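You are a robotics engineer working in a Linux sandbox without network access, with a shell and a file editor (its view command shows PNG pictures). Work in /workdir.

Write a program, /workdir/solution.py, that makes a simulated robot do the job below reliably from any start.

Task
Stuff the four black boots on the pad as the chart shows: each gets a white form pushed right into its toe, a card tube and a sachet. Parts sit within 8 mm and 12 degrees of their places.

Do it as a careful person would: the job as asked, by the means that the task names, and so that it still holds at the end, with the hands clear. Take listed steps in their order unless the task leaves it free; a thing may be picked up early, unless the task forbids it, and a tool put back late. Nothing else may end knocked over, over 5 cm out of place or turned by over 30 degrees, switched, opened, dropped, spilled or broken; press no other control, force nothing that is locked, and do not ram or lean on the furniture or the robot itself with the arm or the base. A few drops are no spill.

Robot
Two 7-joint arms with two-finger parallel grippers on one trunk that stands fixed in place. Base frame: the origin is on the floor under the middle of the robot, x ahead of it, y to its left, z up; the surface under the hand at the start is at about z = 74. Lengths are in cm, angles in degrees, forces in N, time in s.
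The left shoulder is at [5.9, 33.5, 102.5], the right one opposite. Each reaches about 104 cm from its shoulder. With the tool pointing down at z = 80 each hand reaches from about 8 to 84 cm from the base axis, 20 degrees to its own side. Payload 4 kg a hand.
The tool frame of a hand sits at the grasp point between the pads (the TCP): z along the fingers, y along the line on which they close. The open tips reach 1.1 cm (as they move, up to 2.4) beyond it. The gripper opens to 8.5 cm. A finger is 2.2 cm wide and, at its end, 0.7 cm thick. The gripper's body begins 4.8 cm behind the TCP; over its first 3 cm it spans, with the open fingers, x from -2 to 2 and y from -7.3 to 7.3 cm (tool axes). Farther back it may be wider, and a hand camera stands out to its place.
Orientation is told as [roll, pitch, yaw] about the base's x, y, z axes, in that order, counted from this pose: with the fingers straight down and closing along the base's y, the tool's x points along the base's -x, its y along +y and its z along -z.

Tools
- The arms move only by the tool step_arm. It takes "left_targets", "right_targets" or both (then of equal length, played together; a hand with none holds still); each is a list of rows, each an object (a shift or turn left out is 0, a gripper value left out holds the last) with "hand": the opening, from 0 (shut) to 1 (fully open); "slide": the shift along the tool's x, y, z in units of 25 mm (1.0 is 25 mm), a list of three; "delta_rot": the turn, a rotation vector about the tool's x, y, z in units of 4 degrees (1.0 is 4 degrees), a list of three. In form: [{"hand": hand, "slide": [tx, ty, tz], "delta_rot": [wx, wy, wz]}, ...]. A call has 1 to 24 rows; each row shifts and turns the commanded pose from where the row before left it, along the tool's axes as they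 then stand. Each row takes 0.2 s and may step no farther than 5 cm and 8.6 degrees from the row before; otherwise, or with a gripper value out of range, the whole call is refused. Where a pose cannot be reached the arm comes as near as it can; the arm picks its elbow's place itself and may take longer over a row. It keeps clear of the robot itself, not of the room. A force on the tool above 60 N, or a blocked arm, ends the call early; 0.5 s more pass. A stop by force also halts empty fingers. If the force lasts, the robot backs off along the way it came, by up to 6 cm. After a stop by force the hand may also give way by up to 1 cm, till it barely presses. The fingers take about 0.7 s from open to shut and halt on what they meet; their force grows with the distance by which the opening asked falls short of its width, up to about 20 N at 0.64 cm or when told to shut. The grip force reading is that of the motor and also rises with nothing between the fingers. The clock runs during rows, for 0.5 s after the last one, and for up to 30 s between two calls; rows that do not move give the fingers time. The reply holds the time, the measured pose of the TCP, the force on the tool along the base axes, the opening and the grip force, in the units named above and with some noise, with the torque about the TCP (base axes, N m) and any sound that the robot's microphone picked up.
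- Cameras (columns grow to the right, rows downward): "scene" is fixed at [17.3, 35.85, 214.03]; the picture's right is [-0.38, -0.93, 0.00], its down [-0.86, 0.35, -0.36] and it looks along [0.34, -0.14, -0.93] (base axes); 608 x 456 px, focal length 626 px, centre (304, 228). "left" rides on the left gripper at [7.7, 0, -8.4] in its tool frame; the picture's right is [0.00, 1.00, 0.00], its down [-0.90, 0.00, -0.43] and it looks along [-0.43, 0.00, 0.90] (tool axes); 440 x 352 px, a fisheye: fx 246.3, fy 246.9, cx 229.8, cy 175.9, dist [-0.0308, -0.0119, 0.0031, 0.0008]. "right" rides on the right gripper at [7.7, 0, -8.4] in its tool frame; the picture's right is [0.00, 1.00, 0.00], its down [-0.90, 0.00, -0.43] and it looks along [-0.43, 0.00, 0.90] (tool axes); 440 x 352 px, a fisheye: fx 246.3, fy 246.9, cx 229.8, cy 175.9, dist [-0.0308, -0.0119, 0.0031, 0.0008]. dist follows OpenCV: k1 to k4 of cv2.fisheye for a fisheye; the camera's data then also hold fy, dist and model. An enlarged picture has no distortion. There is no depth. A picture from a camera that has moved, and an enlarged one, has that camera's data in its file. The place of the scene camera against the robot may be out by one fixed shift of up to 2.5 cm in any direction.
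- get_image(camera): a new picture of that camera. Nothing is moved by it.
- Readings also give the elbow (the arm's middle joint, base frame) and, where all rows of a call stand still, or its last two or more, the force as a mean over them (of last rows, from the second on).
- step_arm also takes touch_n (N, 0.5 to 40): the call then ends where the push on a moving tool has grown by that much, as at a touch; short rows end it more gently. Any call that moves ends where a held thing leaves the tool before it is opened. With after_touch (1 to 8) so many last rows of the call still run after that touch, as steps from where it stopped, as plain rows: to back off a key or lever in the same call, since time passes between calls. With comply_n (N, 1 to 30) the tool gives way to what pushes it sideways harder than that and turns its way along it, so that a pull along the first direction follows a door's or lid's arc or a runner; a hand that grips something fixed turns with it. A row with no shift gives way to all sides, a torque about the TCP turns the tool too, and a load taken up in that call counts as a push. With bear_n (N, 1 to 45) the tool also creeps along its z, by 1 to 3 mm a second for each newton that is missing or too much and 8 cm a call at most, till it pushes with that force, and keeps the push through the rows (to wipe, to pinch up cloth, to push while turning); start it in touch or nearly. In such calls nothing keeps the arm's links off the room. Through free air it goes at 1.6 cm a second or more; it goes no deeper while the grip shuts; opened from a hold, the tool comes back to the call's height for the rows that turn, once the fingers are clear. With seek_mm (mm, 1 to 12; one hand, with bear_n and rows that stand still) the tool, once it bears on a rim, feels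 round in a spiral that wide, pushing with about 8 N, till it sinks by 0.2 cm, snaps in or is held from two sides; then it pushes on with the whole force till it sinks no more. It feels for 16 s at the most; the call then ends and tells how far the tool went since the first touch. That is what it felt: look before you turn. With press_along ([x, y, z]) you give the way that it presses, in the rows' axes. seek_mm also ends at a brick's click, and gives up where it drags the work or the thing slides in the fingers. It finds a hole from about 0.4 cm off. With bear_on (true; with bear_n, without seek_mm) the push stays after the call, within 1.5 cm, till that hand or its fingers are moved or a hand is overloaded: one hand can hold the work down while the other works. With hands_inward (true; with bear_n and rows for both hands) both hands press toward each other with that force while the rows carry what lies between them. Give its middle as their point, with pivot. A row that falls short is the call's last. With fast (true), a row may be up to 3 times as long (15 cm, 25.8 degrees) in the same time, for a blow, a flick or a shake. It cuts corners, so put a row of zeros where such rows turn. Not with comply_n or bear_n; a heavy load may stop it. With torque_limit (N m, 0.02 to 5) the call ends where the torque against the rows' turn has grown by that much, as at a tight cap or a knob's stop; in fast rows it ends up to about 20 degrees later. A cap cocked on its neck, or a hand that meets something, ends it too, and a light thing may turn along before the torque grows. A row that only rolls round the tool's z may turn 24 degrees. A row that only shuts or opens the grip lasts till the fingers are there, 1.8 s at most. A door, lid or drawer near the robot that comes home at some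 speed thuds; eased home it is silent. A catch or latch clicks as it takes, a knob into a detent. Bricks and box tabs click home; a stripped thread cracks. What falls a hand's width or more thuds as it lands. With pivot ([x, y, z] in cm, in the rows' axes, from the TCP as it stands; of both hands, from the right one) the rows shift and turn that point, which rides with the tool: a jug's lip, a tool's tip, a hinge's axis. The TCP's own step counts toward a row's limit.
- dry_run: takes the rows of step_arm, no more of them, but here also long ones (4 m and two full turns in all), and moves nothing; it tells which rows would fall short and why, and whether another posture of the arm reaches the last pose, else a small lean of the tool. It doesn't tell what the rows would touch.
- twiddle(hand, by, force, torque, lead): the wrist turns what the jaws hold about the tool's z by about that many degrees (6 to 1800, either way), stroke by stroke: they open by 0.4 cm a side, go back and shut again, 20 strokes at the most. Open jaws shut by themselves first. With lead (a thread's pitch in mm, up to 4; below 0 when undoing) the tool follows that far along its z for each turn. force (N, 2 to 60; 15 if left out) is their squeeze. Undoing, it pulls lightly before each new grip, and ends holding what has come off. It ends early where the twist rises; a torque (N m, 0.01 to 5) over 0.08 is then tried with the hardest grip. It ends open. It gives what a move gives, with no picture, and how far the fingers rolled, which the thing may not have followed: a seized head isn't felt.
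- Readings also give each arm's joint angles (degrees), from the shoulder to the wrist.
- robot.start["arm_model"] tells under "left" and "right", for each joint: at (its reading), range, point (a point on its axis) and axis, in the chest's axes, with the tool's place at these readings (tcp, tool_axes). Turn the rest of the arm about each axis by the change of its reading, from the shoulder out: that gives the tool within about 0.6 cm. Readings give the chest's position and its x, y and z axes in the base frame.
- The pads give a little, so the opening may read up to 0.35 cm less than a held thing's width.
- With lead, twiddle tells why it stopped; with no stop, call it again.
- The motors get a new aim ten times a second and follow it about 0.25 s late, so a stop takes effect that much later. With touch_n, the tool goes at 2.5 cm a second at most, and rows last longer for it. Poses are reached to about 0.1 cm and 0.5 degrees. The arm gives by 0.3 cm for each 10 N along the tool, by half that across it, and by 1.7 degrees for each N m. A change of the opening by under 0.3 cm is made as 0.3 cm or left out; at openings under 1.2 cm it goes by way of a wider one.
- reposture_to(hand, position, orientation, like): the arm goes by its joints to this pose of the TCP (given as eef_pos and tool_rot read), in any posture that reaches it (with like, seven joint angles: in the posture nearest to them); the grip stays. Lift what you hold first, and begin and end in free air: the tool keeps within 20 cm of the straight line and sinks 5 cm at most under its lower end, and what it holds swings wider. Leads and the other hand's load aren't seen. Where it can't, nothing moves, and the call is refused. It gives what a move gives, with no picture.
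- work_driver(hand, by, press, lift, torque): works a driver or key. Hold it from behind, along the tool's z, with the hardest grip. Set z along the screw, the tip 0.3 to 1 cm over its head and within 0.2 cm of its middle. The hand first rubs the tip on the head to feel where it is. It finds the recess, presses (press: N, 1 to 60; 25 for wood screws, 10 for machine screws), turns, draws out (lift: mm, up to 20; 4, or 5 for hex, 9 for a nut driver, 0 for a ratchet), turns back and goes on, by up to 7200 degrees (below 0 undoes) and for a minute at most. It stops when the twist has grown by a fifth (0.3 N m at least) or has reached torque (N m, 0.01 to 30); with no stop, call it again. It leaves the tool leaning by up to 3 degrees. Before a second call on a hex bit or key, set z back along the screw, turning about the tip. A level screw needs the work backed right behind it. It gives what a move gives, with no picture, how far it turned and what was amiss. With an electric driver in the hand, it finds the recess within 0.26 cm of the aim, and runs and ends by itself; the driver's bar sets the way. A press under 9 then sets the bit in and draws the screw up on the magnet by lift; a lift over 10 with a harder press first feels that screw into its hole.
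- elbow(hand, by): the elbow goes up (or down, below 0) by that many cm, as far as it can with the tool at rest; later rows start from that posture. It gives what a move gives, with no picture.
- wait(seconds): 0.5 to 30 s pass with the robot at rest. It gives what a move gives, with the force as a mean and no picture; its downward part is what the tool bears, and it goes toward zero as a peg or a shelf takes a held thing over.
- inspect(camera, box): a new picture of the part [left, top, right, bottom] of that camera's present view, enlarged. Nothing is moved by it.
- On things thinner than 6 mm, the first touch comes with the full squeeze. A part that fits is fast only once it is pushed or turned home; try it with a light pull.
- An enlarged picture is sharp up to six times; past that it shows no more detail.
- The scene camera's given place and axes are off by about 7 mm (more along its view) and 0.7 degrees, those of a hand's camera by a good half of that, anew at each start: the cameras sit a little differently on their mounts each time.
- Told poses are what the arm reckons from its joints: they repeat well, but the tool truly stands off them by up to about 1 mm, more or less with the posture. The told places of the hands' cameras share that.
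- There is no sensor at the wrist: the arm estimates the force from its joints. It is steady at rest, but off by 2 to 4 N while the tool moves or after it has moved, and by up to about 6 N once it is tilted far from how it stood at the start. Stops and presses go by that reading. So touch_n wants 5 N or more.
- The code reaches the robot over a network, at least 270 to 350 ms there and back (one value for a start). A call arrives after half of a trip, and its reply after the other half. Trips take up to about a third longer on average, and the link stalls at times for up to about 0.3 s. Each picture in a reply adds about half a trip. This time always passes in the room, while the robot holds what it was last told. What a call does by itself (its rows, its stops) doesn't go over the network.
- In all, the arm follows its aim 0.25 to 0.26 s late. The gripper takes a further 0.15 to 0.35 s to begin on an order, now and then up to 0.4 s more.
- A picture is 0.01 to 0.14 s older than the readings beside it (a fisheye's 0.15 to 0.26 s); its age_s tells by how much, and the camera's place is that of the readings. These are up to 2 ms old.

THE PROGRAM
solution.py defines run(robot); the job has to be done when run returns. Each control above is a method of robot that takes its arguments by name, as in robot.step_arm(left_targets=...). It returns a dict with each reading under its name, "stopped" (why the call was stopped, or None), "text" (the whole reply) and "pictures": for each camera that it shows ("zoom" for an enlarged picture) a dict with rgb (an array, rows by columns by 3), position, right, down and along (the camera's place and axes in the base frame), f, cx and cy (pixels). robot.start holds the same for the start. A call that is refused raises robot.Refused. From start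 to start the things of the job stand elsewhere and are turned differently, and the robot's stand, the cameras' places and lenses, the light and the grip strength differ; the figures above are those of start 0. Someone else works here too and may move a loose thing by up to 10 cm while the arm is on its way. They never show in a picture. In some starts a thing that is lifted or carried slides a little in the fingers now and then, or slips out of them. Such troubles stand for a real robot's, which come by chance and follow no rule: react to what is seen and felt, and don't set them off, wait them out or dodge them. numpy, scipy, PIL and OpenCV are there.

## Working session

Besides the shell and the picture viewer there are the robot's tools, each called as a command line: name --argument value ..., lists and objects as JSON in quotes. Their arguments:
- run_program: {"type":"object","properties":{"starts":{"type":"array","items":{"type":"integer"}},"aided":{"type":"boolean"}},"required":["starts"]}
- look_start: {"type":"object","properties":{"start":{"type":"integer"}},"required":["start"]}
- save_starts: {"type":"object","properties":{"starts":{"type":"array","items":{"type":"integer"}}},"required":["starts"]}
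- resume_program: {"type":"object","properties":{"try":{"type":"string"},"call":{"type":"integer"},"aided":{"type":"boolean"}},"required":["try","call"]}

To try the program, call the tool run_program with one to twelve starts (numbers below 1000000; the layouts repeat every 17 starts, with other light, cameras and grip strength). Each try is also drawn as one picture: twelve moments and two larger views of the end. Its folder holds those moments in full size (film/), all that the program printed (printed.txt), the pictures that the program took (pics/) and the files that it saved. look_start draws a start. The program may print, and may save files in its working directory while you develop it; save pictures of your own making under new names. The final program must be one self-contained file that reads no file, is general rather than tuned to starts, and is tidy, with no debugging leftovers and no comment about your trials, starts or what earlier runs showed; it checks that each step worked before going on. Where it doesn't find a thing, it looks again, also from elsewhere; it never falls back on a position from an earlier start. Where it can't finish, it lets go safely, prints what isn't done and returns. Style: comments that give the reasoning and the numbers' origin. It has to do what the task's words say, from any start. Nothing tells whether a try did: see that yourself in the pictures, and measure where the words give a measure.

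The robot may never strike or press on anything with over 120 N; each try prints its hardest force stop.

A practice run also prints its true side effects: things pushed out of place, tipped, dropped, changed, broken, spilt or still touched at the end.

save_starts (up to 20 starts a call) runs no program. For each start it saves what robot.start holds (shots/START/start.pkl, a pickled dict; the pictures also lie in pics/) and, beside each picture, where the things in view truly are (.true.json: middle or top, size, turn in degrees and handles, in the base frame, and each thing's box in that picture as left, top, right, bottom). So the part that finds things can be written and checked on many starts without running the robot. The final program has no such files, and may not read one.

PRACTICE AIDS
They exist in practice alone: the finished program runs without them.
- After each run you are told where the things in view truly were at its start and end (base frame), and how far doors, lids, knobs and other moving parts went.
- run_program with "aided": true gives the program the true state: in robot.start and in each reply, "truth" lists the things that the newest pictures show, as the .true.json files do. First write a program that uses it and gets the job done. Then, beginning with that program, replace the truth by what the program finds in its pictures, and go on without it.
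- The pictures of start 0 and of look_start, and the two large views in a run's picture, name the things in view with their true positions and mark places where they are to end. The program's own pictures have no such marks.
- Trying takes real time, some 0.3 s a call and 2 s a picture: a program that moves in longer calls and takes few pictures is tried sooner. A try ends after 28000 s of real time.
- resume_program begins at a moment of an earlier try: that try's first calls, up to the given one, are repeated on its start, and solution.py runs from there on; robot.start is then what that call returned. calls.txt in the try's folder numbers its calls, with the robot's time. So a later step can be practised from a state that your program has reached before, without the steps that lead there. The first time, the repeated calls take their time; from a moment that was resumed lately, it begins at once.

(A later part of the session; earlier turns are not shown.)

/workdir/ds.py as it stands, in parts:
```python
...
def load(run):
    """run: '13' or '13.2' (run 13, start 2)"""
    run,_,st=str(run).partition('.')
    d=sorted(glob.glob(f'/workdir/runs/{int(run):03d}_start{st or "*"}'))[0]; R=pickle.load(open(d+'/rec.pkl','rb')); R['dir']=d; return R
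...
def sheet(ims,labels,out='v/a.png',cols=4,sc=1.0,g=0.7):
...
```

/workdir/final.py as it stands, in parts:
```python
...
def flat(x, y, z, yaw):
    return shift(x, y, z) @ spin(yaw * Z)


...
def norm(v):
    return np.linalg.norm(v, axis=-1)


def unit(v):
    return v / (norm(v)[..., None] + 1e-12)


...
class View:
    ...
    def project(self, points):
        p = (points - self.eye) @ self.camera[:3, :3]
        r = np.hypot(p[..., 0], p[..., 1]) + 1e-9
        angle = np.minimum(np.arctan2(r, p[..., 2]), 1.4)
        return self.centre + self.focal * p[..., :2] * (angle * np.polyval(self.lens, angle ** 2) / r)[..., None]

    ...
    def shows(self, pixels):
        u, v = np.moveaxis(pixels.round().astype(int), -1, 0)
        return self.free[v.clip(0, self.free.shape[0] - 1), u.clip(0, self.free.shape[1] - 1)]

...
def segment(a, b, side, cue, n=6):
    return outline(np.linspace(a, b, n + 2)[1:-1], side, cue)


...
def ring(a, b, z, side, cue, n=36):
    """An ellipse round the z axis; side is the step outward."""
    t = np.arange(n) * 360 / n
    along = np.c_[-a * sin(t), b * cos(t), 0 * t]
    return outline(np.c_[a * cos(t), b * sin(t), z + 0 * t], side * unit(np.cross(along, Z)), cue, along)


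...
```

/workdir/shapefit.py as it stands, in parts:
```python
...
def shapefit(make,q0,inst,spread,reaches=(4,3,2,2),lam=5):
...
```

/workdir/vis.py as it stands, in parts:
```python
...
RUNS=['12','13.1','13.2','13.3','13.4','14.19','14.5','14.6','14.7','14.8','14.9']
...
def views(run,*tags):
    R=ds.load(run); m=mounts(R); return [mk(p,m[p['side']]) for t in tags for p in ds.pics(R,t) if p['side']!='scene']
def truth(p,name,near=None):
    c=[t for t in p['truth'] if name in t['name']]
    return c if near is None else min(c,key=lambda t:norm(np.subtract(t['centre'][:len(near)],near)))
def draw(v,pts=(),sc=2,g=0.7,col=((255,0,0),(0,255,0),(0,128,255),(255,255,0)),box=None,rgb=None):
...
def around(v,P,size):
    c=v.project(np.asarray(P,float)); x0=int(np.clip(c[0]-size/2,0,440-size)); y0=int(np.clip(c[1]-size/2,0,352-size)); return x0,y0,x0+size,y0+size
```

```bash
cd /workdir && cat aided.py rec.py ds.py vis.py shapefit.py solution.py
```

```text
from final import *
from geo import FORM
FORM_PTS=FORM[::5,::4].reshape(-1,3)
TUBE_PTS=np.array([(2.8*cos(a),2.8*sin(a),z) for a in range(0,360,45) for z in (0,8,16)])
SACHET_PTS=np.array(list(itertools.product((-2,2),(-.4,.4),(-5.2,0))))
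CAM=pose(Rotation.from_matrix(np.array([[0,1,0],[-0.902,0,-0.4315],[-0.4315,0,0.902]]).T).as_matrix(),(7.7,0,-8.4))
BOOT_COLS=np.array([(-6.6,3.9,90.9),(-9.3,3.3,91.3),(-3.9,3.3,91.3),(-13,.8,94.1),(-11.5,1.5,91.4),(1,4.7,85),(6,5,82),(9,4.5,81)])
FORM_COLS=np.array([(-6,2.2,83.5),(-3.5,3.4,80.5),(1,3.2,78.6),(5,3,77.6)])
def cols(M,table): return np.c_[put(M,table[:,:1]*X)[:,:2],table[:,1:]]
class Job:
    def __init__(s,robot):
        s.r=robot; s.L,s.R=Arm(robot,'left'),Arm(robot,'right'); s.T={}
    def look(s,arm,tag):
        s.r.tag=tag; r=s.r.get_image(camera=arm.side); s.cur=r['truth']
        for t in r['truth']:
            k=[k for k,v in s.T.items() if v['name']==t['name']]
            if any(norm(np.subtract(s.T[i]['centre'],t['centre']))<0.35 for i in k): continue
        return r['truth']
    def all(s,name):
        """full truth by the scene camera"""
        s.r.tag='truth'; r=s.r.get_image(camera='scene'); return [t for t in r['truth'] if name in t['name']]
    def get(s,name,p):
        c=[t for t in s.cur if name in t['name']]
        return min(c,key=lambda t:norm(np.subtract(t['centre'],p))) if c else None
    def columns(s,but=None):
        C=[cols(B,BOOT_COLS) for B in s.boots]+[cols(F,FORM_COLS) for F in s.forms if F is not but]
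        C+=[[(*T[:2,3],2.8,T[2,3]+16)] for T in s.tubes+s.placed if T is not but]+[[(*S[:2,3],2.0,79.7)] for S in s.sachets if S is not but]
        C+=[[(*put(s.pad,(24+d,y,0))[:2],3,80+d/np.tan(np.radians(30))) for y in range(-20,21,5) for d in (0,4,8,12)]]
        return np.vstack(C)
    def view(s,arm,target,dist,tilts=(25.5,35,45,15),az0=None,gap=OPEN):
        target=np.array(target,float)
        if az0 is None: az0=np.degrees(np.arctan2(*(target-arm.shoulder)[1::-1]))
        for more in (0,4,8):
          for tilt in tilts:
            for daz in (0,30,-30,60,-60,90,-90):
                M=pointing(az0+daz,tilt); C=M@CAM; M=shift(*(target-(dist+more)*C[:3,2]-C[:3,3]))@M
                if arm.reaches(M) and clearance([M],hand_points(gap),s.columns())>2.5:
                    arm.travel(M,gap=gap); return
        raise Trouble('no view')
    def survey(s,arm):
        k=1 if arm is s.L else -1; y0=22 if k>0 else -8
        for i,(x,y,z,az,tilt) in enumerate([(48,10,112,-60,15),(44,16,114,0,35),(48,26,112,60,20),(58,14,108,-120,5),(46,-4,110,20,40),(52,0,110,100,10)]):
            M=shift(x,y0+k*y,z)@pointing(k*az,tilt)
            arm.travel(arm.within_reach(M),gap=OPEN); s.look(arm,f'survey{arm.side}{i}')
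    def park(s,arm):
        k=1 if arm is s.L else -1
        arm.travel(shift(36,k*58,112)@pointing(k*40,10),gap=OPEN)
    def say(s,tag,name,p):
        t=s.get(name,p); b=s.get('black boot',p)
        print(f'  {tag} [{s.r.n}]',t and (np.round(np.subtract(t['centre'],p),2).tolist(),t['yaw'],t['tilt']),'boot',b and (b['centre'],b['yaw'],b['tilt']))
        return t
    def do_form(s,B):
        arm=s.L; best=None
        for F in s.forms:
            for pref,g in enumerate([(18,30,2,1),(20,35,2,1),(15,25,2,1),(20,40,2,1),(18,30,2,-1),(20,35,2,-1)]):
                G=tongue_pinch(*g); M=F@G
                sl=arm.slack([M,M@shift(z=-10),shift(z=11)@M]+[form_in(B,*w)@G for w in [(-10,98,64),(-7.7,92,64),(-4.3,82,26)]]).min()
                cl=clearance([M@shift(z=-d) for d in (0,3,6,10)]+[shift(z=4)@M],hand_points(2.6),s.columns(F))
                sc=min(sl,4)-0.7*pref+10*min(cl-1.5,0)
                if best is None or sc>best[0]: best=(sc,F,G,g,sl,cl)
        sc,F,G,g,sl,cl=best; print('form',F[:2,3],round(heading(F)),g,'slack',round(sl,1),'clear',round(cl,1))
        s.forms=[f for f in s.forms if f is not F]
        for _ in range(3):
            arm.travel(F@G@shift(z=-10),gap=2.6,then=[F@G,shift(z=10)@F@G]); s.look(arm,'form_pre')
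            t=s.say('pre','form',put(F,(0,0,4.9))); F1=flat(*t['centre'][:2],74,t['yaw']); moved=norm(F1[:3,3]-F[:3,3]); F=F1
            if moved>1: print('MOVED',moved); continue
            arm.move(F@G@shift(z=-3.5),step=2); s.look(arm,'form_near'); t=s.say('near','form',put(F,(0,0,4.9)))
            F1=flat(*t['centre'][:2],74,t['yaw']); moved=norm(F1[:3,3]-F[:3,3]); F=F1
            if moved>1: print('MOVED late',moved); continue
            break
        arm.move(F@G,step=1.2); arm.grip(0); print('  gap',arm.gap)
        held=inv(G); load=put(held,FORM_PTS); mid=lambda:put(arm.pose@held,(0,0,4.9))
        arm.move(shift(z=6)@arm.aim,step=2); s.look(arm,'form_lift'); s.say('lift','form',mid())
        if arm.gap<0.15: return s.lost(arm,'form')
        ins=[(-10,98,64),(-9.5,96,64),(-8.6,94,64),(-7.7,92,64),(-7.3,90,64),(-7.0,88.6,63),(-6.5,86.9,56),(-5.9,85.0,44),(-5.0,83.0,32),(-4.3,82.0,26)]
        ok=arm.travel(arm.within_reach(form_in(B,-10,104,58)@G),load,then=[form_in(B,*w)@G for w in ins])
        s.look(arm,'form_over'); t=s.say('over','form',mid()); print('  gap',arm.gap,ok)
        if arm.gap<0.15: return s.lost(arm,'form')
        B=s.boot(B); held=inv(arm.pose)@shift(*(t['centre']-mid()))@arm.pose@held; G=inv(held)
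        arm.move(form_in(B,*ins[0])@G,step=1.5); s.look(arm,'form_mouth'); s.say('mouth','form',mid()); B=s.boot(B)
        if arm.gap<0.15: return s.lost(arm,'form')
        arm.move(*[form_in(B,*w)@G for w in ins[1:6]],step=0.5,angle=3,touch_n=8); pass
        arm.move(*[form_in(B,*w)@G for w in ins[6:]],step=0.5,angle=3,touch_n=8); s.look(arm,'form_low'); s.say(f'low {arm.force}','form',mid())
        arm.grip(1.6); arm.move(arm.aim@shift(z=-3),shift(z=3)@arm.aim@shift(z=-6),step=0.8)
        def at(x,z,lean,k): return B@shift(x,0,z)@spin(-lean*Y)@spin(k*90*Z)@DOWN@shift(z=-2.4)
        for attempt in range(4):
            s.view(arm,put(B,(-7,0,89)),21,gap=OPEN); s.look(arm,'form_in'); t=s.say('inboot','form',put(B,(0,0,82))); B=s.boot(B)
            c=put(inv(B),t['centre'])
            if abs(c[1])>2 or t['tilt']>15: print('ODD',t); return False
            if c[0]>3.5: return True
            x=c[0]-7.25-0.1*max(0,c[0]+2); z=np.interp(x,[-10.2,-8.8,-6.5,-3.9],[87.7,87.15,86.4,85.95])
            x0=max(x-1.5,-10.9); l0=max(-21,5.3*(x0+6.3))
            way=[(x0+.3,95,l0*0.6),(x0,91,l0),(x0,z-0.9,l0)]+[(a,np.interp(a,[-10.5,-6.5,-4.9],[86.8,85.5,85.3]),min(9,5.3*(a+6.2))) for a in np.linspace(x0+0.8,-4.9,5)]
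            k=max((1,-1),key=lambda k:arm.slack([at(*w,k) for w in way]).min()); print('  push slack',k,arm.slack([at(*w,k) for w in way]).min().round())
            arm.travel(at(*way[0],k),gap=0,then=[at(*w,k) for w in way[1:]])
            arm.move(*[at(*w,k) for w in way[1:3]],step=0.6,touch_n=7); print('  tip',put(inv(B)@arm.pose,(0,0,2.4)).round(2),'wanted',np.round(way[2],2))
            arm.move(*[at(*w,k) for w in way[3:]],step=0.4,angle=3); print('  pushed',arm.force)
            arm.move(at(-5.4,85.8,5,k),at(-6,95,3,k),step=1)
        return False
    def boot(s,B):
        t=s.get('black boot',put(B,(0,0,84.2)))
        if t is None: return B
        B1=flat(*t['centre'][:2],0,t['yaw']); d=norm(B1[:3,3]-B[:3,3])
        if d>5: return B
        if d>0.3: print('BOOT MOVED',d,t)
        B[:]=B1; return B
    def lost(s,arm,what):
        print('LOST',what,'t',s.r.last['t'],arm.pose[:3,3]); s.r.tag='lost'
        s.park(arm); s.r.tag='lost'; r=s.r.get_image(camera='scene')
        for t in r['truth']:
            if what in t['name']: print('   ',t)
        return False
    def do_tube(s,B,left_over):
        def grasp(T,az,tilt):
            M=pointing(az,tilt); return shift(*put(T,(0,0,15.3)))@M@shift(z=-0.85)
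        goal=B@shift(-8.1,0,77.95); C=s.columns(); H=hand_points(8.0); H2=hand_points(6.8); best=None
        for arm in (s.L,s.R):
            for tilt in (20,10,30,40,0,50,58):
                def options(T,H,up,C):
                    out=[]
                    for az in range(-150,151,15):
                        M=grasp(T,az,tilt); sl=arm.slack([M,shift(z=up)@M]).min()
                        if sl>-3: out.append((min(sl,8)+10*min(clearance([M],H,C)-1.0,0)-abs(az)/200,az,sl))
                    return max(out) if out else (-99,0,0)
                pl=options(goal,H2,15,C)
                if pl[0]<-3: continue
                for T in s.tubes:
                    pk=options(T,H,8,s.columns(T))
                    sc=min(pl[0],pk[0])-abs(tilt-20)/15+T[1,3]/20-T[0,3]/60+(3 if (arm is s.L)==(left_over>2) else 0)
                    if best is None or sc>best[0]: best=(sc,arm,tilt,T,pk,pl)
        sc,arm,tilt,T,pk,pl=best; print('tube',T[:2,3],arm.side,tilt,np.round(pk,1),np.round(pl,1))
        s.use(arm); s.tubes=[t for t in s.tubes if t is not T]
        for _ in range(3):
            M=grasp(T,pk[1],tilt); arm.travel(shift(z=5)@M,gap=8.0,then=[M]); s.look(arm,'tube_pre'); t=s.say('pre','tube',put(T,(0,0,8)))
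            T1=shift(*t['centre'][:2],74); moved=norm(T1[:3,3]-T[:3,3]); T=T1
            if moved<1: break
            print('MOVED',moved)
        M=grasp(T,pk[1],tilt); arm.move(M,step=1.5); arm.grip(5.1); print('  gap',arm.gap,s.r.last[arm.side+'_finger_force'])
        held=inv(M)@T; mid=lambda:put(arm.pose@held,(0,0,8))
        arm.move(shift(z=4)@M,step=2); s.look(arm,'tube_lift'); s.say('lift','tube',mid())
        P=grasp(goal,pl[1],tilt); ok=arm.travel(shift(z=15)@P,put(held,TUBE_PTS),then=[P]); s.look(arm,'tube_over'); t=s.say('over','tube',mid()); print('  gap',arm.gap,ok)
        if t is None or norm(t['centre']-mid())>3: return s.lost(arm,'tube')
        P=shift(*(mid()-t['centre']))@P
        arm.move(shift(z=15)@P,shift(z=2)@P,step=1.5); pass
        arm.move(P,step=0.3,touch_n=6); s.say(f'set {arm.force}','tube',mid())
        arm.grip(6.8); arm.move(shift(z=4)@arm.aim,step=1.2); s.look(arm,'tube_done'); s.say('done','tube',put(goal,(0,0,7.9)))
        s.placed.append(B@shift(-8.1,0,77.85)); return True
    def use(s,arm):
        if arm is not s.active: s.park(s.active); s.active=arm
    def do_sachet(s,T):
        best=None; H=hand_points(3.0)
        for arm in (s.L,s.R):
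            for tilt in (0,15,30,45):
                def grasp(S): return S@shift(z=-0.9)@pointing(0,tilt)@shift(z=-1.4)
                pl=[]
                for az in range(-180,180,20):
                    M=grasp(shift(*put(T,(0,0,18.7)))@spin(az*Z)); sl=arm.slack([M,shift(z=5)@M]).min()
                    if sl>-3: pl.append((min(sl,8)+10*min(clearance([M],H,s.columns(T))-1.5,0)-abs(az)/200,az,sl))
                if not pl: continue
                pl=max(pl)
                for S in s.sachets:
                    for flip in (0,180):
                        M=grasp(S@spin(flip*Z)); sl=arm.slack([M,shift(z=8)@M]).min(); cl=clearance([M,shift(z=6)@M],H,s.columns(S))
                        sc=min(pl[0],min(sl,8)+10*min(cl-0.1,0))-tilt/15+(2 if arm is s.active else 0)
                        if best is None or sc>best[0]: best=(sc,arm,tilt,S,flip,pl,sl,cl)
        sc,arm,tilt,S,flip,pl,sl,cl=best; print('sachet',S[:2,3],arm.side,tilt,flip,np.round(pl,1),round(sl,1),round(cl,1))
        def grasp(S): return S@shift(z=-0.9)@pointing(0,tilt)@shift(z=-1.4)
        s.use(arm); s.sachets=[t for t in s.sachets if t is not S]; S=S@spin(flip*Z)
        M=grasp(S); arm.travel(shift(z=6)@M,gap=3.0,then=[M]); s.look(arm,'sachet_pre'); t=s.say('pre','sachet',put(S,(0,0,-2.6)))
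        if t and 0.8<norm(np.subtract(t['centre'],put(S,(0,0,-2.6))))<12 and len(s.sachets): print('MOVED? sachet',[t['centre'] for t in s.cur if 'sachet' in t['name']])
        arm.move(M,step=1.5); arm.grip(0); print('  gap',arm.gap,s.r.last[arm.side+'_finger_force'])
        held=inv(M)@S; mid=lambda:put(arm.pose@held,(0,0,-2.6))
        arm.move(shift(z=6)@M,step=1.5); s.look(arm,'sachet_lift'); s.say('lift','sachet',mid())
        P=grasp(shift(*put(T,(0,0,18.7)))@spin(pl[1]*Z)); ok=arm.travel(shift(z=4.5)@P,put(held,SACHET_PTS),then=[P]); s.look(arm,'sachet_over'); s.say('over','sachet',mid()); print('  gap',arm.gap,ok)
        if arm.gap<0.15: return s.lost(arm,'sachet')
        arm.move(P,step=0.6); arm.grip(2.2); arm.move(shift(z=4)@P,step=2)
        s.view(arm,put(T,(0,0,16)),17,tilts=(25.5,)); s.look(arm,'sachet_done'); s.say('done','sachet',put(T,(0,0,2.6)))
    def run(s):
        T={}; np.set_printoptions(suppress=True)
        s.boots=[];s.forms=[];s.tubes=[];s.placed=[];s.sachets=[];s.pad=shift(200,0,0)
        s.survey(s.R); s.view(s.R,(80,-18,86),36); s.look(s.R,'tubes'); s.park(s.R); s.survey(s.L); s.active=s.L
        for e in s.r.log:
            for t in e['truth'] or []: T[t['name'],tuple(t['centre'])]=t
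        g=lambda n:[t for t in T.values() if n in t['name']]
        p=g('pad')[0]; s.pad=flat(*p['centre'][:2],0,p['yaw']+90)
        s.boots=[flat(*t['centre'][:2],0,t['yaw']) for t in sorted(g('black boot'),key=lambda t:-t['centre'][1])]
        s.forms=[flat(*t['centre'][:2],74,t['yaw']) for t in g('form')]; s.tubes=[shift(*t['centre'][:2],74) for t in g('tube')]
        s.sachets=[flat(*t['centre'][:2],79.7,t['yaw']) for t in g('sachet')]
        print([len(a) for a in (s.boots,s.forms,s.tubes,s.sachets)])
        P=[S[:3,3] for S in s.sachets]; i=max(range(3),key=lambda i:norm(P[i-1]-P[i-2])); s.sachets.append(pose(s.sachets[0][:3,:3],P[i-1]+P[i-2]-P[i]))
        for x in (-12,11): s.view(s.L,put(s.pad,(x,38,76)),40); s.look(s.L,'forms')
        for i,B in enumerate(s.boots):
            s.view(s.L,put(B,(-7,0,89)),21); s.look(s.L,'rim')
        done=[B for B in s.boots if s.do_form(B)]
        for i,B in enumerate(done): s.do_tube(B,4-i)
        s.use(s.R); s.view(s.R,np.mean([S[:3,3] for S in s.sachets],0),26); s.look(s.R,'rack'); print('rack shift',[min(norm(np.subtract(t['centre'][:2],S[:2,3])) for S in s.sachets).round(1) for t in s.cur if 'sachet' in t['name']])
        for T in s.placed[::-1]: s.do_sachet(T)
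        s.park(s.active)
"""dev only: wraps the robot, keeps every picture with its truth and readings"""
import pickle, numpy as np, traceback, time
class Rec:
    def __init__(s,robot):
        s._r=robot; s.start=robot.start; s.Refused=robot.Refused; s.log=[]; s.n=0; s.tag=''; s.last=robot.start; s.truth=robot.start.get('truth'); s.seen={}
    def __getattr__(s,name):
        f=getattr(s._r,name)
        def call(**kw):
            s.n+=1
            try: r=f(**kw)
            except s.Refused as e: print(f'   [{s.n} {name} REFUSED {e}]'); raise
            if name=='reposture_to': print(f'   [{s.n} reposture', s.last[kw['hand']+'_joint angles'],r[kw['hand']+'_joint angles'],']')
            if 'left_eef_pos' in r: s.last=r
            if r.get('stopped'): print(f'   [{s.n} {name} stopped: {r["stopped"][:90]}]')
            if name=='dry_run' and 'short' in r['text']: print(f'   [{s.n} dry: {r["text"][:230]}]')
            if 'text' in r:
                extra=[l for l in r['text'].split('\n') if not l.startswith(('t:','head pan','left_','right_','chest','left joints','right joints','taken','every row')) and name not in('dry_run',)]
                extra=[l for l in extra if not l.startswith('stopped')]
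                if extra: print(f'   [{s.n} {name} said: {extra}]')
            e=dict(n=s.n,name=name,tag=s.tag,kw={k:v for k,v in kw.items() if 'targets' not in k},read={k:v for k,v in s.last.items() if k not in('pictures','text','truth','arm_model')},truth=r.get('truth') if r.get('pictures') else None,pics=r.get('pictures'))
            if e['truth']: s.truth=e['truth']
            s.log.append(e); return r
        return call
    def dump(s): pickle.dump(dict(start=s.start,log=s.log),open('rec.pkl','wb'))
def drive(robot,fn):
    r=Rec(robot); t=time.process_time()
    try: fn(r)
    except Exception: print(traceback.format_exc())
    finally: r.dump(); print('cpu',round(time.process_time()-t,1),'calls',r.n)
import pickle,cv2,numpy as np,glob,sys
def load(run):
    """run: '13' or '13.2' (run 13, start 2)"""
    run,_,st=str(run).partition('.')
    d=sorted(glob.glob(f'/workdir/runs/{int(run):03d}_start{st or "*"}'))[0]; R=pickle.load(open(d+'/rec.pkl','rb')); R['dir']=d; return R
def pics(R,tag=None,ns=None):
    out=[]
    for e in R['log']:
        if e['pics'] and (tag is None or e['tag'].startswith(tag)) and (ns is None or e['n'] in ns):
            for k,p in e['pics'].items(): out.append(dict(p,n=e['n'],tag=e['tag'],truth=e['truth'],read=e['read'],side=e['kw'].get('camera'),key=k))
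    return out
def sheet(ims,labels,out='v/a.png',cols=4,sc=1.0,g=0.7):
    L=[]
    for im,l in zip(ims,labels):
        im=(255*(im/255.)**g).astype(np.uint8)
        if sc!=1: im=cv2.resize(im,None,fx=sc,fy=sc,interpolation=cv2.INTER_CUBIC if sc>1 else cv2.INTER_AREA)
        im=np.ascontiguousarray(im[...,::-1]); cv2.putText(im,l,(3,14),0,0.5,(0,255,255),1); L.append(im)
    H=max(i.shape[0] for i in L);W=max(i.shape[1] for i in L); M=np.zeros(((len(L)+cols-1)//cols*H,cols*W,3),np.uint8)
    for k,i in enumerate(L): M[k//cols*H:k//cols*H+i.shape[0],k%cols*W:k%cols*W+i.shape[1]]=i
    cv2.imwrite('/workdir/'+out,M)
if __name__=='__main__':
    P=[]; a=sys.argv[2]
    for run in sys.argv[1].split(','):
        R=load(run)
        if a[0].isdigit():
            ns=set()
            for part in a.split(','):
                lo,_,hi=part.partition('-'); ns|=set(range(int(lo),int(hi or lo)+1))
            Q=pics(R,ns=ns)
        else:
            Q=[]
            for t in a.split(','):
                t,_,k=t.partition(':'); q=pics(R,t); Q+=q[int(k):][:1] if k else q
        P+=[dict(p,run=run) for p in Q]
    sheet([p['rgb'] for p in P],[f"{p['run']} {p['n']} {p['tag']}" for p in P],cols=int(sys.argv[3]) if len(sys.argv)>3 else 4,sc=float(sys.argv[4]) if len(sys.argv)>4 else 0.9,g=float(sys.argv[5]) if len(sys.argv)>5 else 0.7)
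from final import *
import ds,pickle,os
np.set_printoptions(suppress=True,precision=2,linewidth=170)
RUNS=['12','13.1','13.2','13.3','13.4','14.19','14.5','14.6','14.7','14.8','14.9']
def mk(p,seat=()):
    v=View(p,p['read'][p['side']+'_finger_gap'],*seat); v.p=p; return v
def six(M): return np.r_[M[:3,3],turn_of(M)]
def mounts(R,fresh=False):
    f=R['dir']+'/mounts.pkl'
    if os.path.exists(f) and not fresh: return pickle.load(open(f,'rb'))
    out={}
    for side in ('left','right'):
        V=[mk(p) for p in ds.pics(R,'survey'+side)]; out[side]=calibrate(V)
    pickle.dump(out,open(f,'wb')); return out
def views(run,*tags):
    R=ds.load(run); m=mounts(R); return [mk(p,m[p['side']]) for t in tags for p in ds.pics(R,t) if p['side']!='scene']
def truth(p,name,near=None):
    c=[t for t in p['truth'] if name in t['name']]
    return c if near is None else min(c,key=lambda t:norm(np.subtract(t['centre'][:len(near)],near)))
def draw(v,pts=(),sc=2,g=0.7,col=((255,0,0),(0,255,0),(0,128,255),(255,255,0)),box=None,rgb=None):
    im=(255*((v.rgb if rgb is None else rgb)/255.)**g).astype(np.uint8); o=np.zeros(2)
    if box is not None:
        x0,y0,x1,y1=[int(a) for a in box]; x0=max(x0,0);y0=max(y0,0); im=im[y0:y1,x0:x1]; o=np.array([x0,y0])
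    im=cv2.resize(im,None,fx=sc,fy=sc,interpolation=cv2.INTER_CUBIC)
    for P,c in zip(pts,col):
        if len(P)==0: continue
        for q in (v.project(P) if P.shape[-1]==3 else P).reshape(-1,2): cv2.circle(im,tuple(((q-o+.5)*sc*4-2).round().astype(int).tolist()),4,c,-1,cv2.LINE_AA,2)
    return im
def around(v,P,size):
    c=v.project(np.asarray(P,float)); x0=int(np.clip(c[0]-size/2,0,440-size)); y0=int(np.clip(c[1]-size/2,0,352-size)); return x0,y0,x0+size,y0+size
from vis import *
def shapefit(make,q0,inst,spread,reaches=(4,3,2,2),lam=5):
    q=np.array(q0,float); cur=[M for v,M in inst]
    for reach in reaches:
        if spread is not None: cur=[fit(lambda e:make(q,e),[v],M0,spread,(3,2))[0] for v,M0 in inst]
        A=[];b=[];W=[];mt=[]
        for (v,_),M in zip(inst,cur):
            eye=put(inv(M),v.eye); E=carried(M,make(q,eye)); ac,px,w=find_edges(v,E,reach); at=v.project(E[:,0]); J=[]
            for k in range(len(q)):
                E2=carried(M,make(q+1e-4*np.eye(len(q))[k],eye)); J.append(dot(v.project(E2[:,0])-at,ac)/1e-4 if len(E2)==len(E) else np.zeros(len(E)))
            A.append(np.clip(np.array(J).T,-100,100)); b.append(dot(px-at,ac)); W.append(w); mt.append(match(lambda e:make(q,e),[v],M))
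        A,b,W=np.vstack(A),np.concatenate(b),np.concatenate(W); d=np.zeros(len(q))
        for _ in range(10):
            r=b-A@d; w=W**2/(1+(r*W/0.4)**2); d=np.linalg.solve(A.T@(A*w[:,None])+lam*np.eye(len(q)),A.T@(w*b)-lam*(q-q0))
        q+=d
    print(len(inst),q.round(3).tolist(),'res',round(np.average(abs(r),weights=W),2),'w',W.mean().round(2),'match',np.percentile(mt,[0,10,50,100])); return q
def rack_truth(R):
    T={}
    for p in ds.pics(R,'survey'):
        for t in truth(p,'sachet'): T[tuple(t['centre'])]=t
    P=np.array(list(T)); i=max(range(3),key=lambda i:norm(P[i-1]-P[i-2])); c=(P[i-1]+P[i-2])/2 if len(P)==3 else P.mean(0)
    return flat(c[0],c[1],74,list(T.values())[0]['yaw'])
if __name__=='__main__':
    def rim(q,eye):
        out=[]
        for a,b,z,side,cue in ((q[1],q[2],q[3],0.6,LIGHTER),(q[4],q[5],q[6],0.1,EITHER)):
            E=ring(a,b,z,side,cue); c=E[:,0,0]/a; E[:,0,2]+=q[7]*c*c+q[8]*c; E[:,0,1]*=1+q[9]*c+q[10]*c*c; E[:,0,0]+=q[0]; out.append(E)
        return np.vstack(out)
    def tube(q,eye):
        R,r,H=q; o=ring(R,R,H,-0.4,BROWNER); near=dot(eye[:2]-o[:,0,:2],o[:,0,:2])>0; o[near,3]=LIGHTER
        return np.vstack([o,ring(r,r,H,0.1,LIGHTER)])
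    def rack(q,eye):
        a,b,h,sa,sb,ox,oy=q; E=[]
        for sx,sy in itertools.product((-1,1),repeat=2):
            m=np.diag([sx,sy,1,1]); e=put(m,eye)
            E+=[carried(m,segment((a,0,0 if e[0]>a else h),(a,b-.3,0 if e[0]>a else h),-0.5*X,BROWNER,4)),carried(m,segment((0,b,0 if e[1]>b else h),(a-.3,b,0 if e[1]>b else h),-0.5*Y,BROWNER,5))]
            for k in (-1,1): E+=[carried(m,segment((ox-sa,oy+k*sb,h),(ox+sa,oy+k*sb,h),0.1*k*Y,LIGHTER,4)),carried(m,segment((ox+k*sa,oy-sb,h),(ox+k*sa,oy+sb,h),0.1*k*X,LIGHTER,2))]
        return np.vstack(E)
    I={k:[] for k in 'rtks'}
    for run in RUNS:
        R=ds.load(run); K=rack_truth(R)
        for v in views(run,'rim','survey','form_mouth'):
            for t in truth(v.p,'black boot'):
                M=flat(*t['centre'][:2],0,t['yaw']); c=put(M,(-6.6,0,91))
                if v.shows(v.project(c)) and norm(c-v.eye)<33 and unit(v.eye-c)[2]>0.75: I['r'].append((v,M))
        for v in views(run,'tube_pre','surveyright','tubes'):
            for t in truth(v.p,'tube'):
                M=shift(*t['centre'][:2],74); c=put(M,(0,0,16))
                if t['centre'][2]<83 and v.shows(v.project(c)) and norm(c-v.eye)<35: I['t'].append((v,M))
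        for v in views(run,'rack','sachet_pre','sachet_lift','tube_pre'):
            if v.shows(v.project(K[:3,3])) and norm(K[:3,3]-v.eye)<35: I['k'].append((v,K))
    shapefit(rim,[-6.62,5.95,3.63,90.9,6.25,3.9,90.9,.9,.14,0,0],I['r'][::2],(.04,.08,0,0,0,.3))
    shapefit(tube,[2.8,2.5,16],I['t'],(.04,.04,0,0,0,0))
    shapefit(rack,[7,4.3,2.5,2.15,.5,3.6,2.5],I['k'],(.04,.04,0,0,0,.3),(8,6,4,3,2,2))
    for side in ('left','right'):
        D=[]
        for v,M in I['t']:
            if v.p['side']==side and v.p['tag']=='tube_pre' and norm(put(M,(0,0,16))-v.eye)<20:
                F,m=fit(lambda e:tube([2.8,2.5,16],e),[v],M,(1,1,0,0,0,0)); D.append(F[:2,3]-M[:2,3])
        print(side,np.mean(D,0),np.std(D,0),np.abs(D).max(0))
import sys; sys.path.insert(0,'/workdir')
from rec import drive
import aided
def run(robot): drive(robot,lambda r:aided.Job(r).run())
```

```bash
cd /workdir && python ds.py 14.5 surveyright,tubes,surveyleft,forms,rim:1 4 0.9 0.8 && python - <<'E'
import json,glob
for f in sorted(glob.glob('/workdir/shots/5/*/*scene*.true.json')+glob.glob('/workdir/shots/5/*scene*.true.json'))[:1]:
    for t in json.load(open(f)): print(t)
E
ls shots | tr '\n' ' '; ls shots/5 shots/5/*
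```

```text
time_s
things
0 1 10 11 12 13 14 15 16 2 3 4 5 6 7 8 9 shots/5/start.pkl

shots/5:
pics
start.pkl

shots/5/pics:
000_left.json
000_left.png
000_left.true.json
000_right.json
000_right.png
000_right.true.json
000_scene.json
000_scene.png
000_scene.true.json
```

View /workdir/v/a.png

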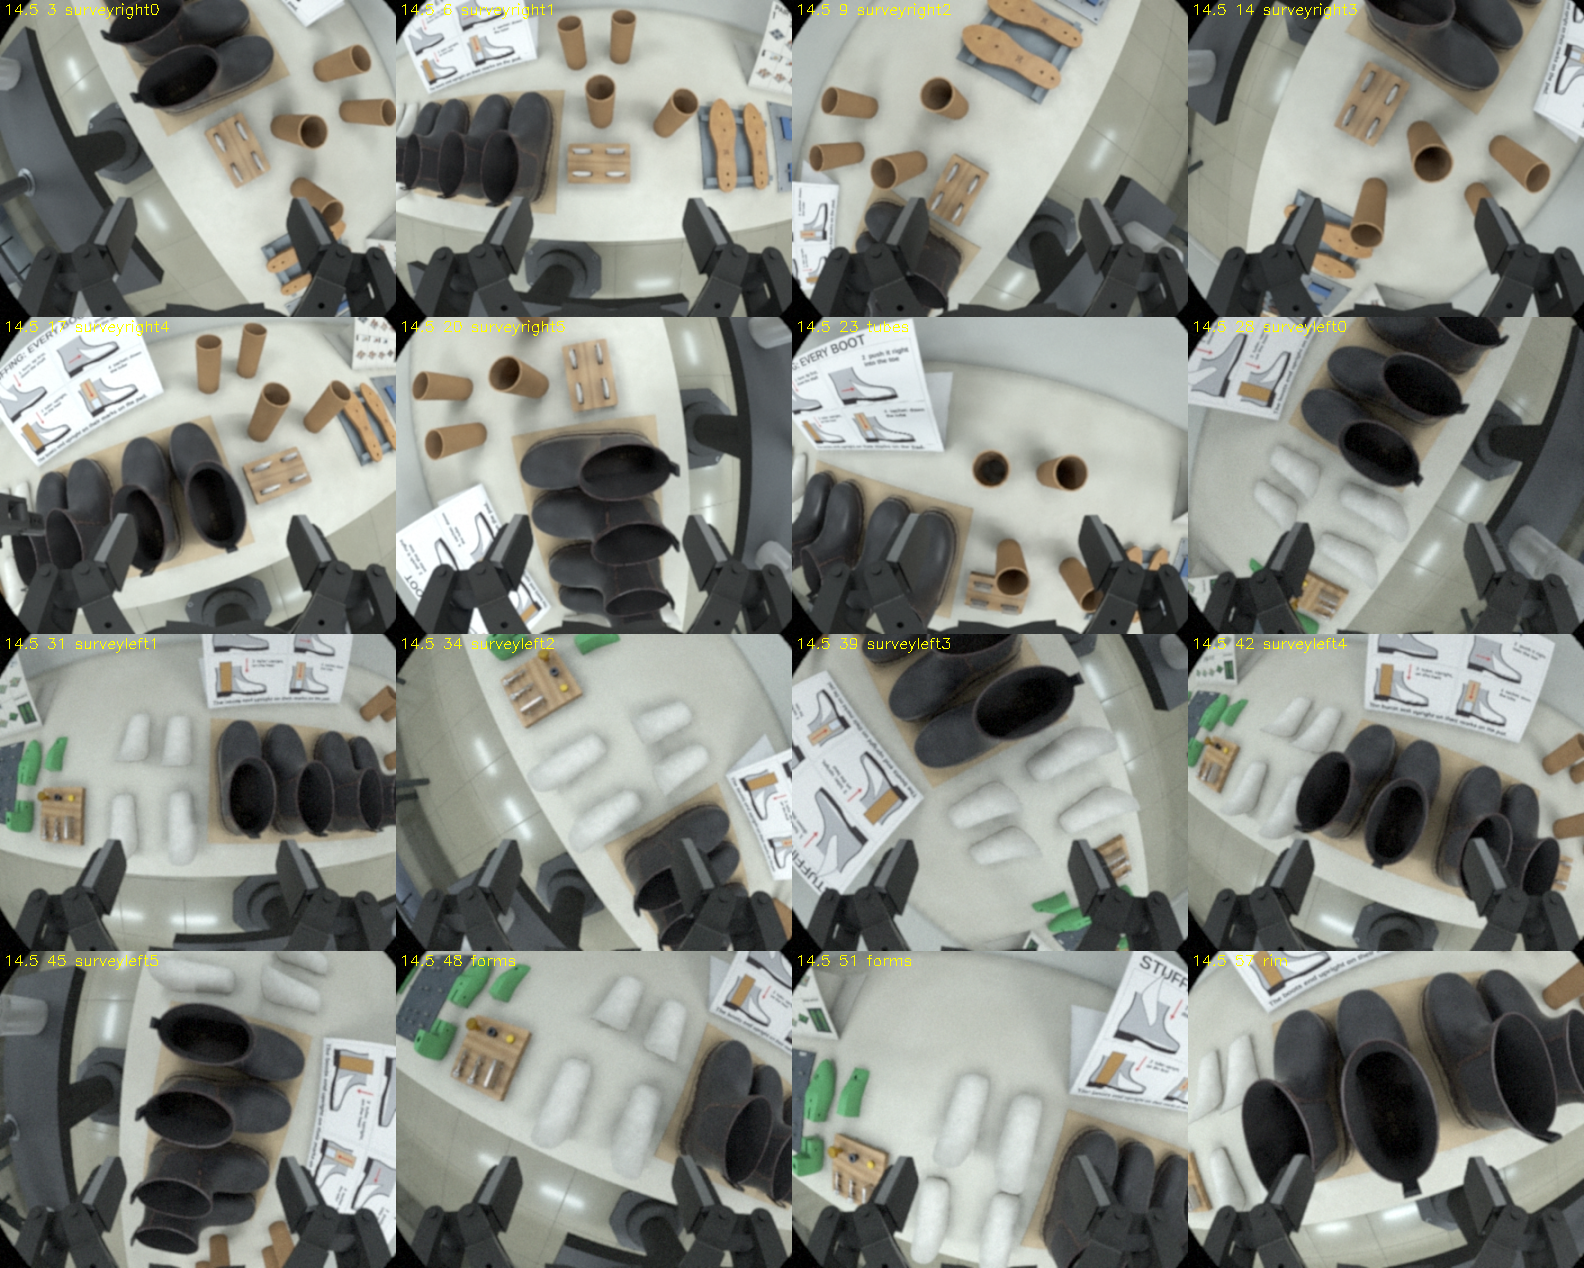

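```bash
cd /workdir && cat > tabfit.py <<'E'
from shapefit import *
def boot(q,eye):
    out=[]
    for a,b,z,side,cue in ((q[1],q[2],q[3],0.6,LIGHTER),(q[4],q[5],q[6],0.1,EITHER)):
        E=ring(a,b,z,side,cue); c=E[:,0,0]/a; E[:,0,2]+=q[7]*c*c+q[8]*c; E[:,0,0]+=q[0]; out.append(E[c>-0.99])
    x0,x1,z1,w=q[9:13]
    for k in (-1,1): out.append(segment((x0,k*w,92),(x1,k*w,z1),0.3*k*Y,LIGHTER,5))
    out.append(segment((x1,-w,z1),(x1,w,z1),0.3*unit(Z-X),LIGHTER,3))
    return np.vstack(out)
I=[]
for run in RUNS:
    for v in views(run,'rim','survey','form_mouth'):
        for t in truth(v.p,'black boot'):
            M=flat(*t['centre'][:2],0,t['yaw']); c=put(M,(-6.6,0,91))
            if v.shows(v.project(c)) and v.shows(v.project(put(M,(-13.5,0,94)))) and norm(c-v.eye)<33 and unit(v.eye-c)[2]>0.75: I.append((v,M))
q=shapefit(boot,[-6.71,5.97,3.655,91.03,6.12,3.84,90.7,.816,.18,-12.8,-13.1,94.1,.7],I[::2],(.04,.12,0,0,0,.3))
ims=[draw(v,[put(M,boot(q,None)[:,0])],4,0.5,box=around(v,put(M,(-10,0,92)),100)) for v,M in I[::len(I)//12][:12]]
ds.sheet(ims,['']*12,g=1)
E
python tabfit.py
```

```text
105 [-6.788, 6.051, 3.699, 91.017, 6.05, 3.699, 91.022, 0.741, 0.348, -12.673, -13.127, 93.91, 0.666] res 0.42 w 0.74 match [0.31 0.68 0.84 0.94]
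```

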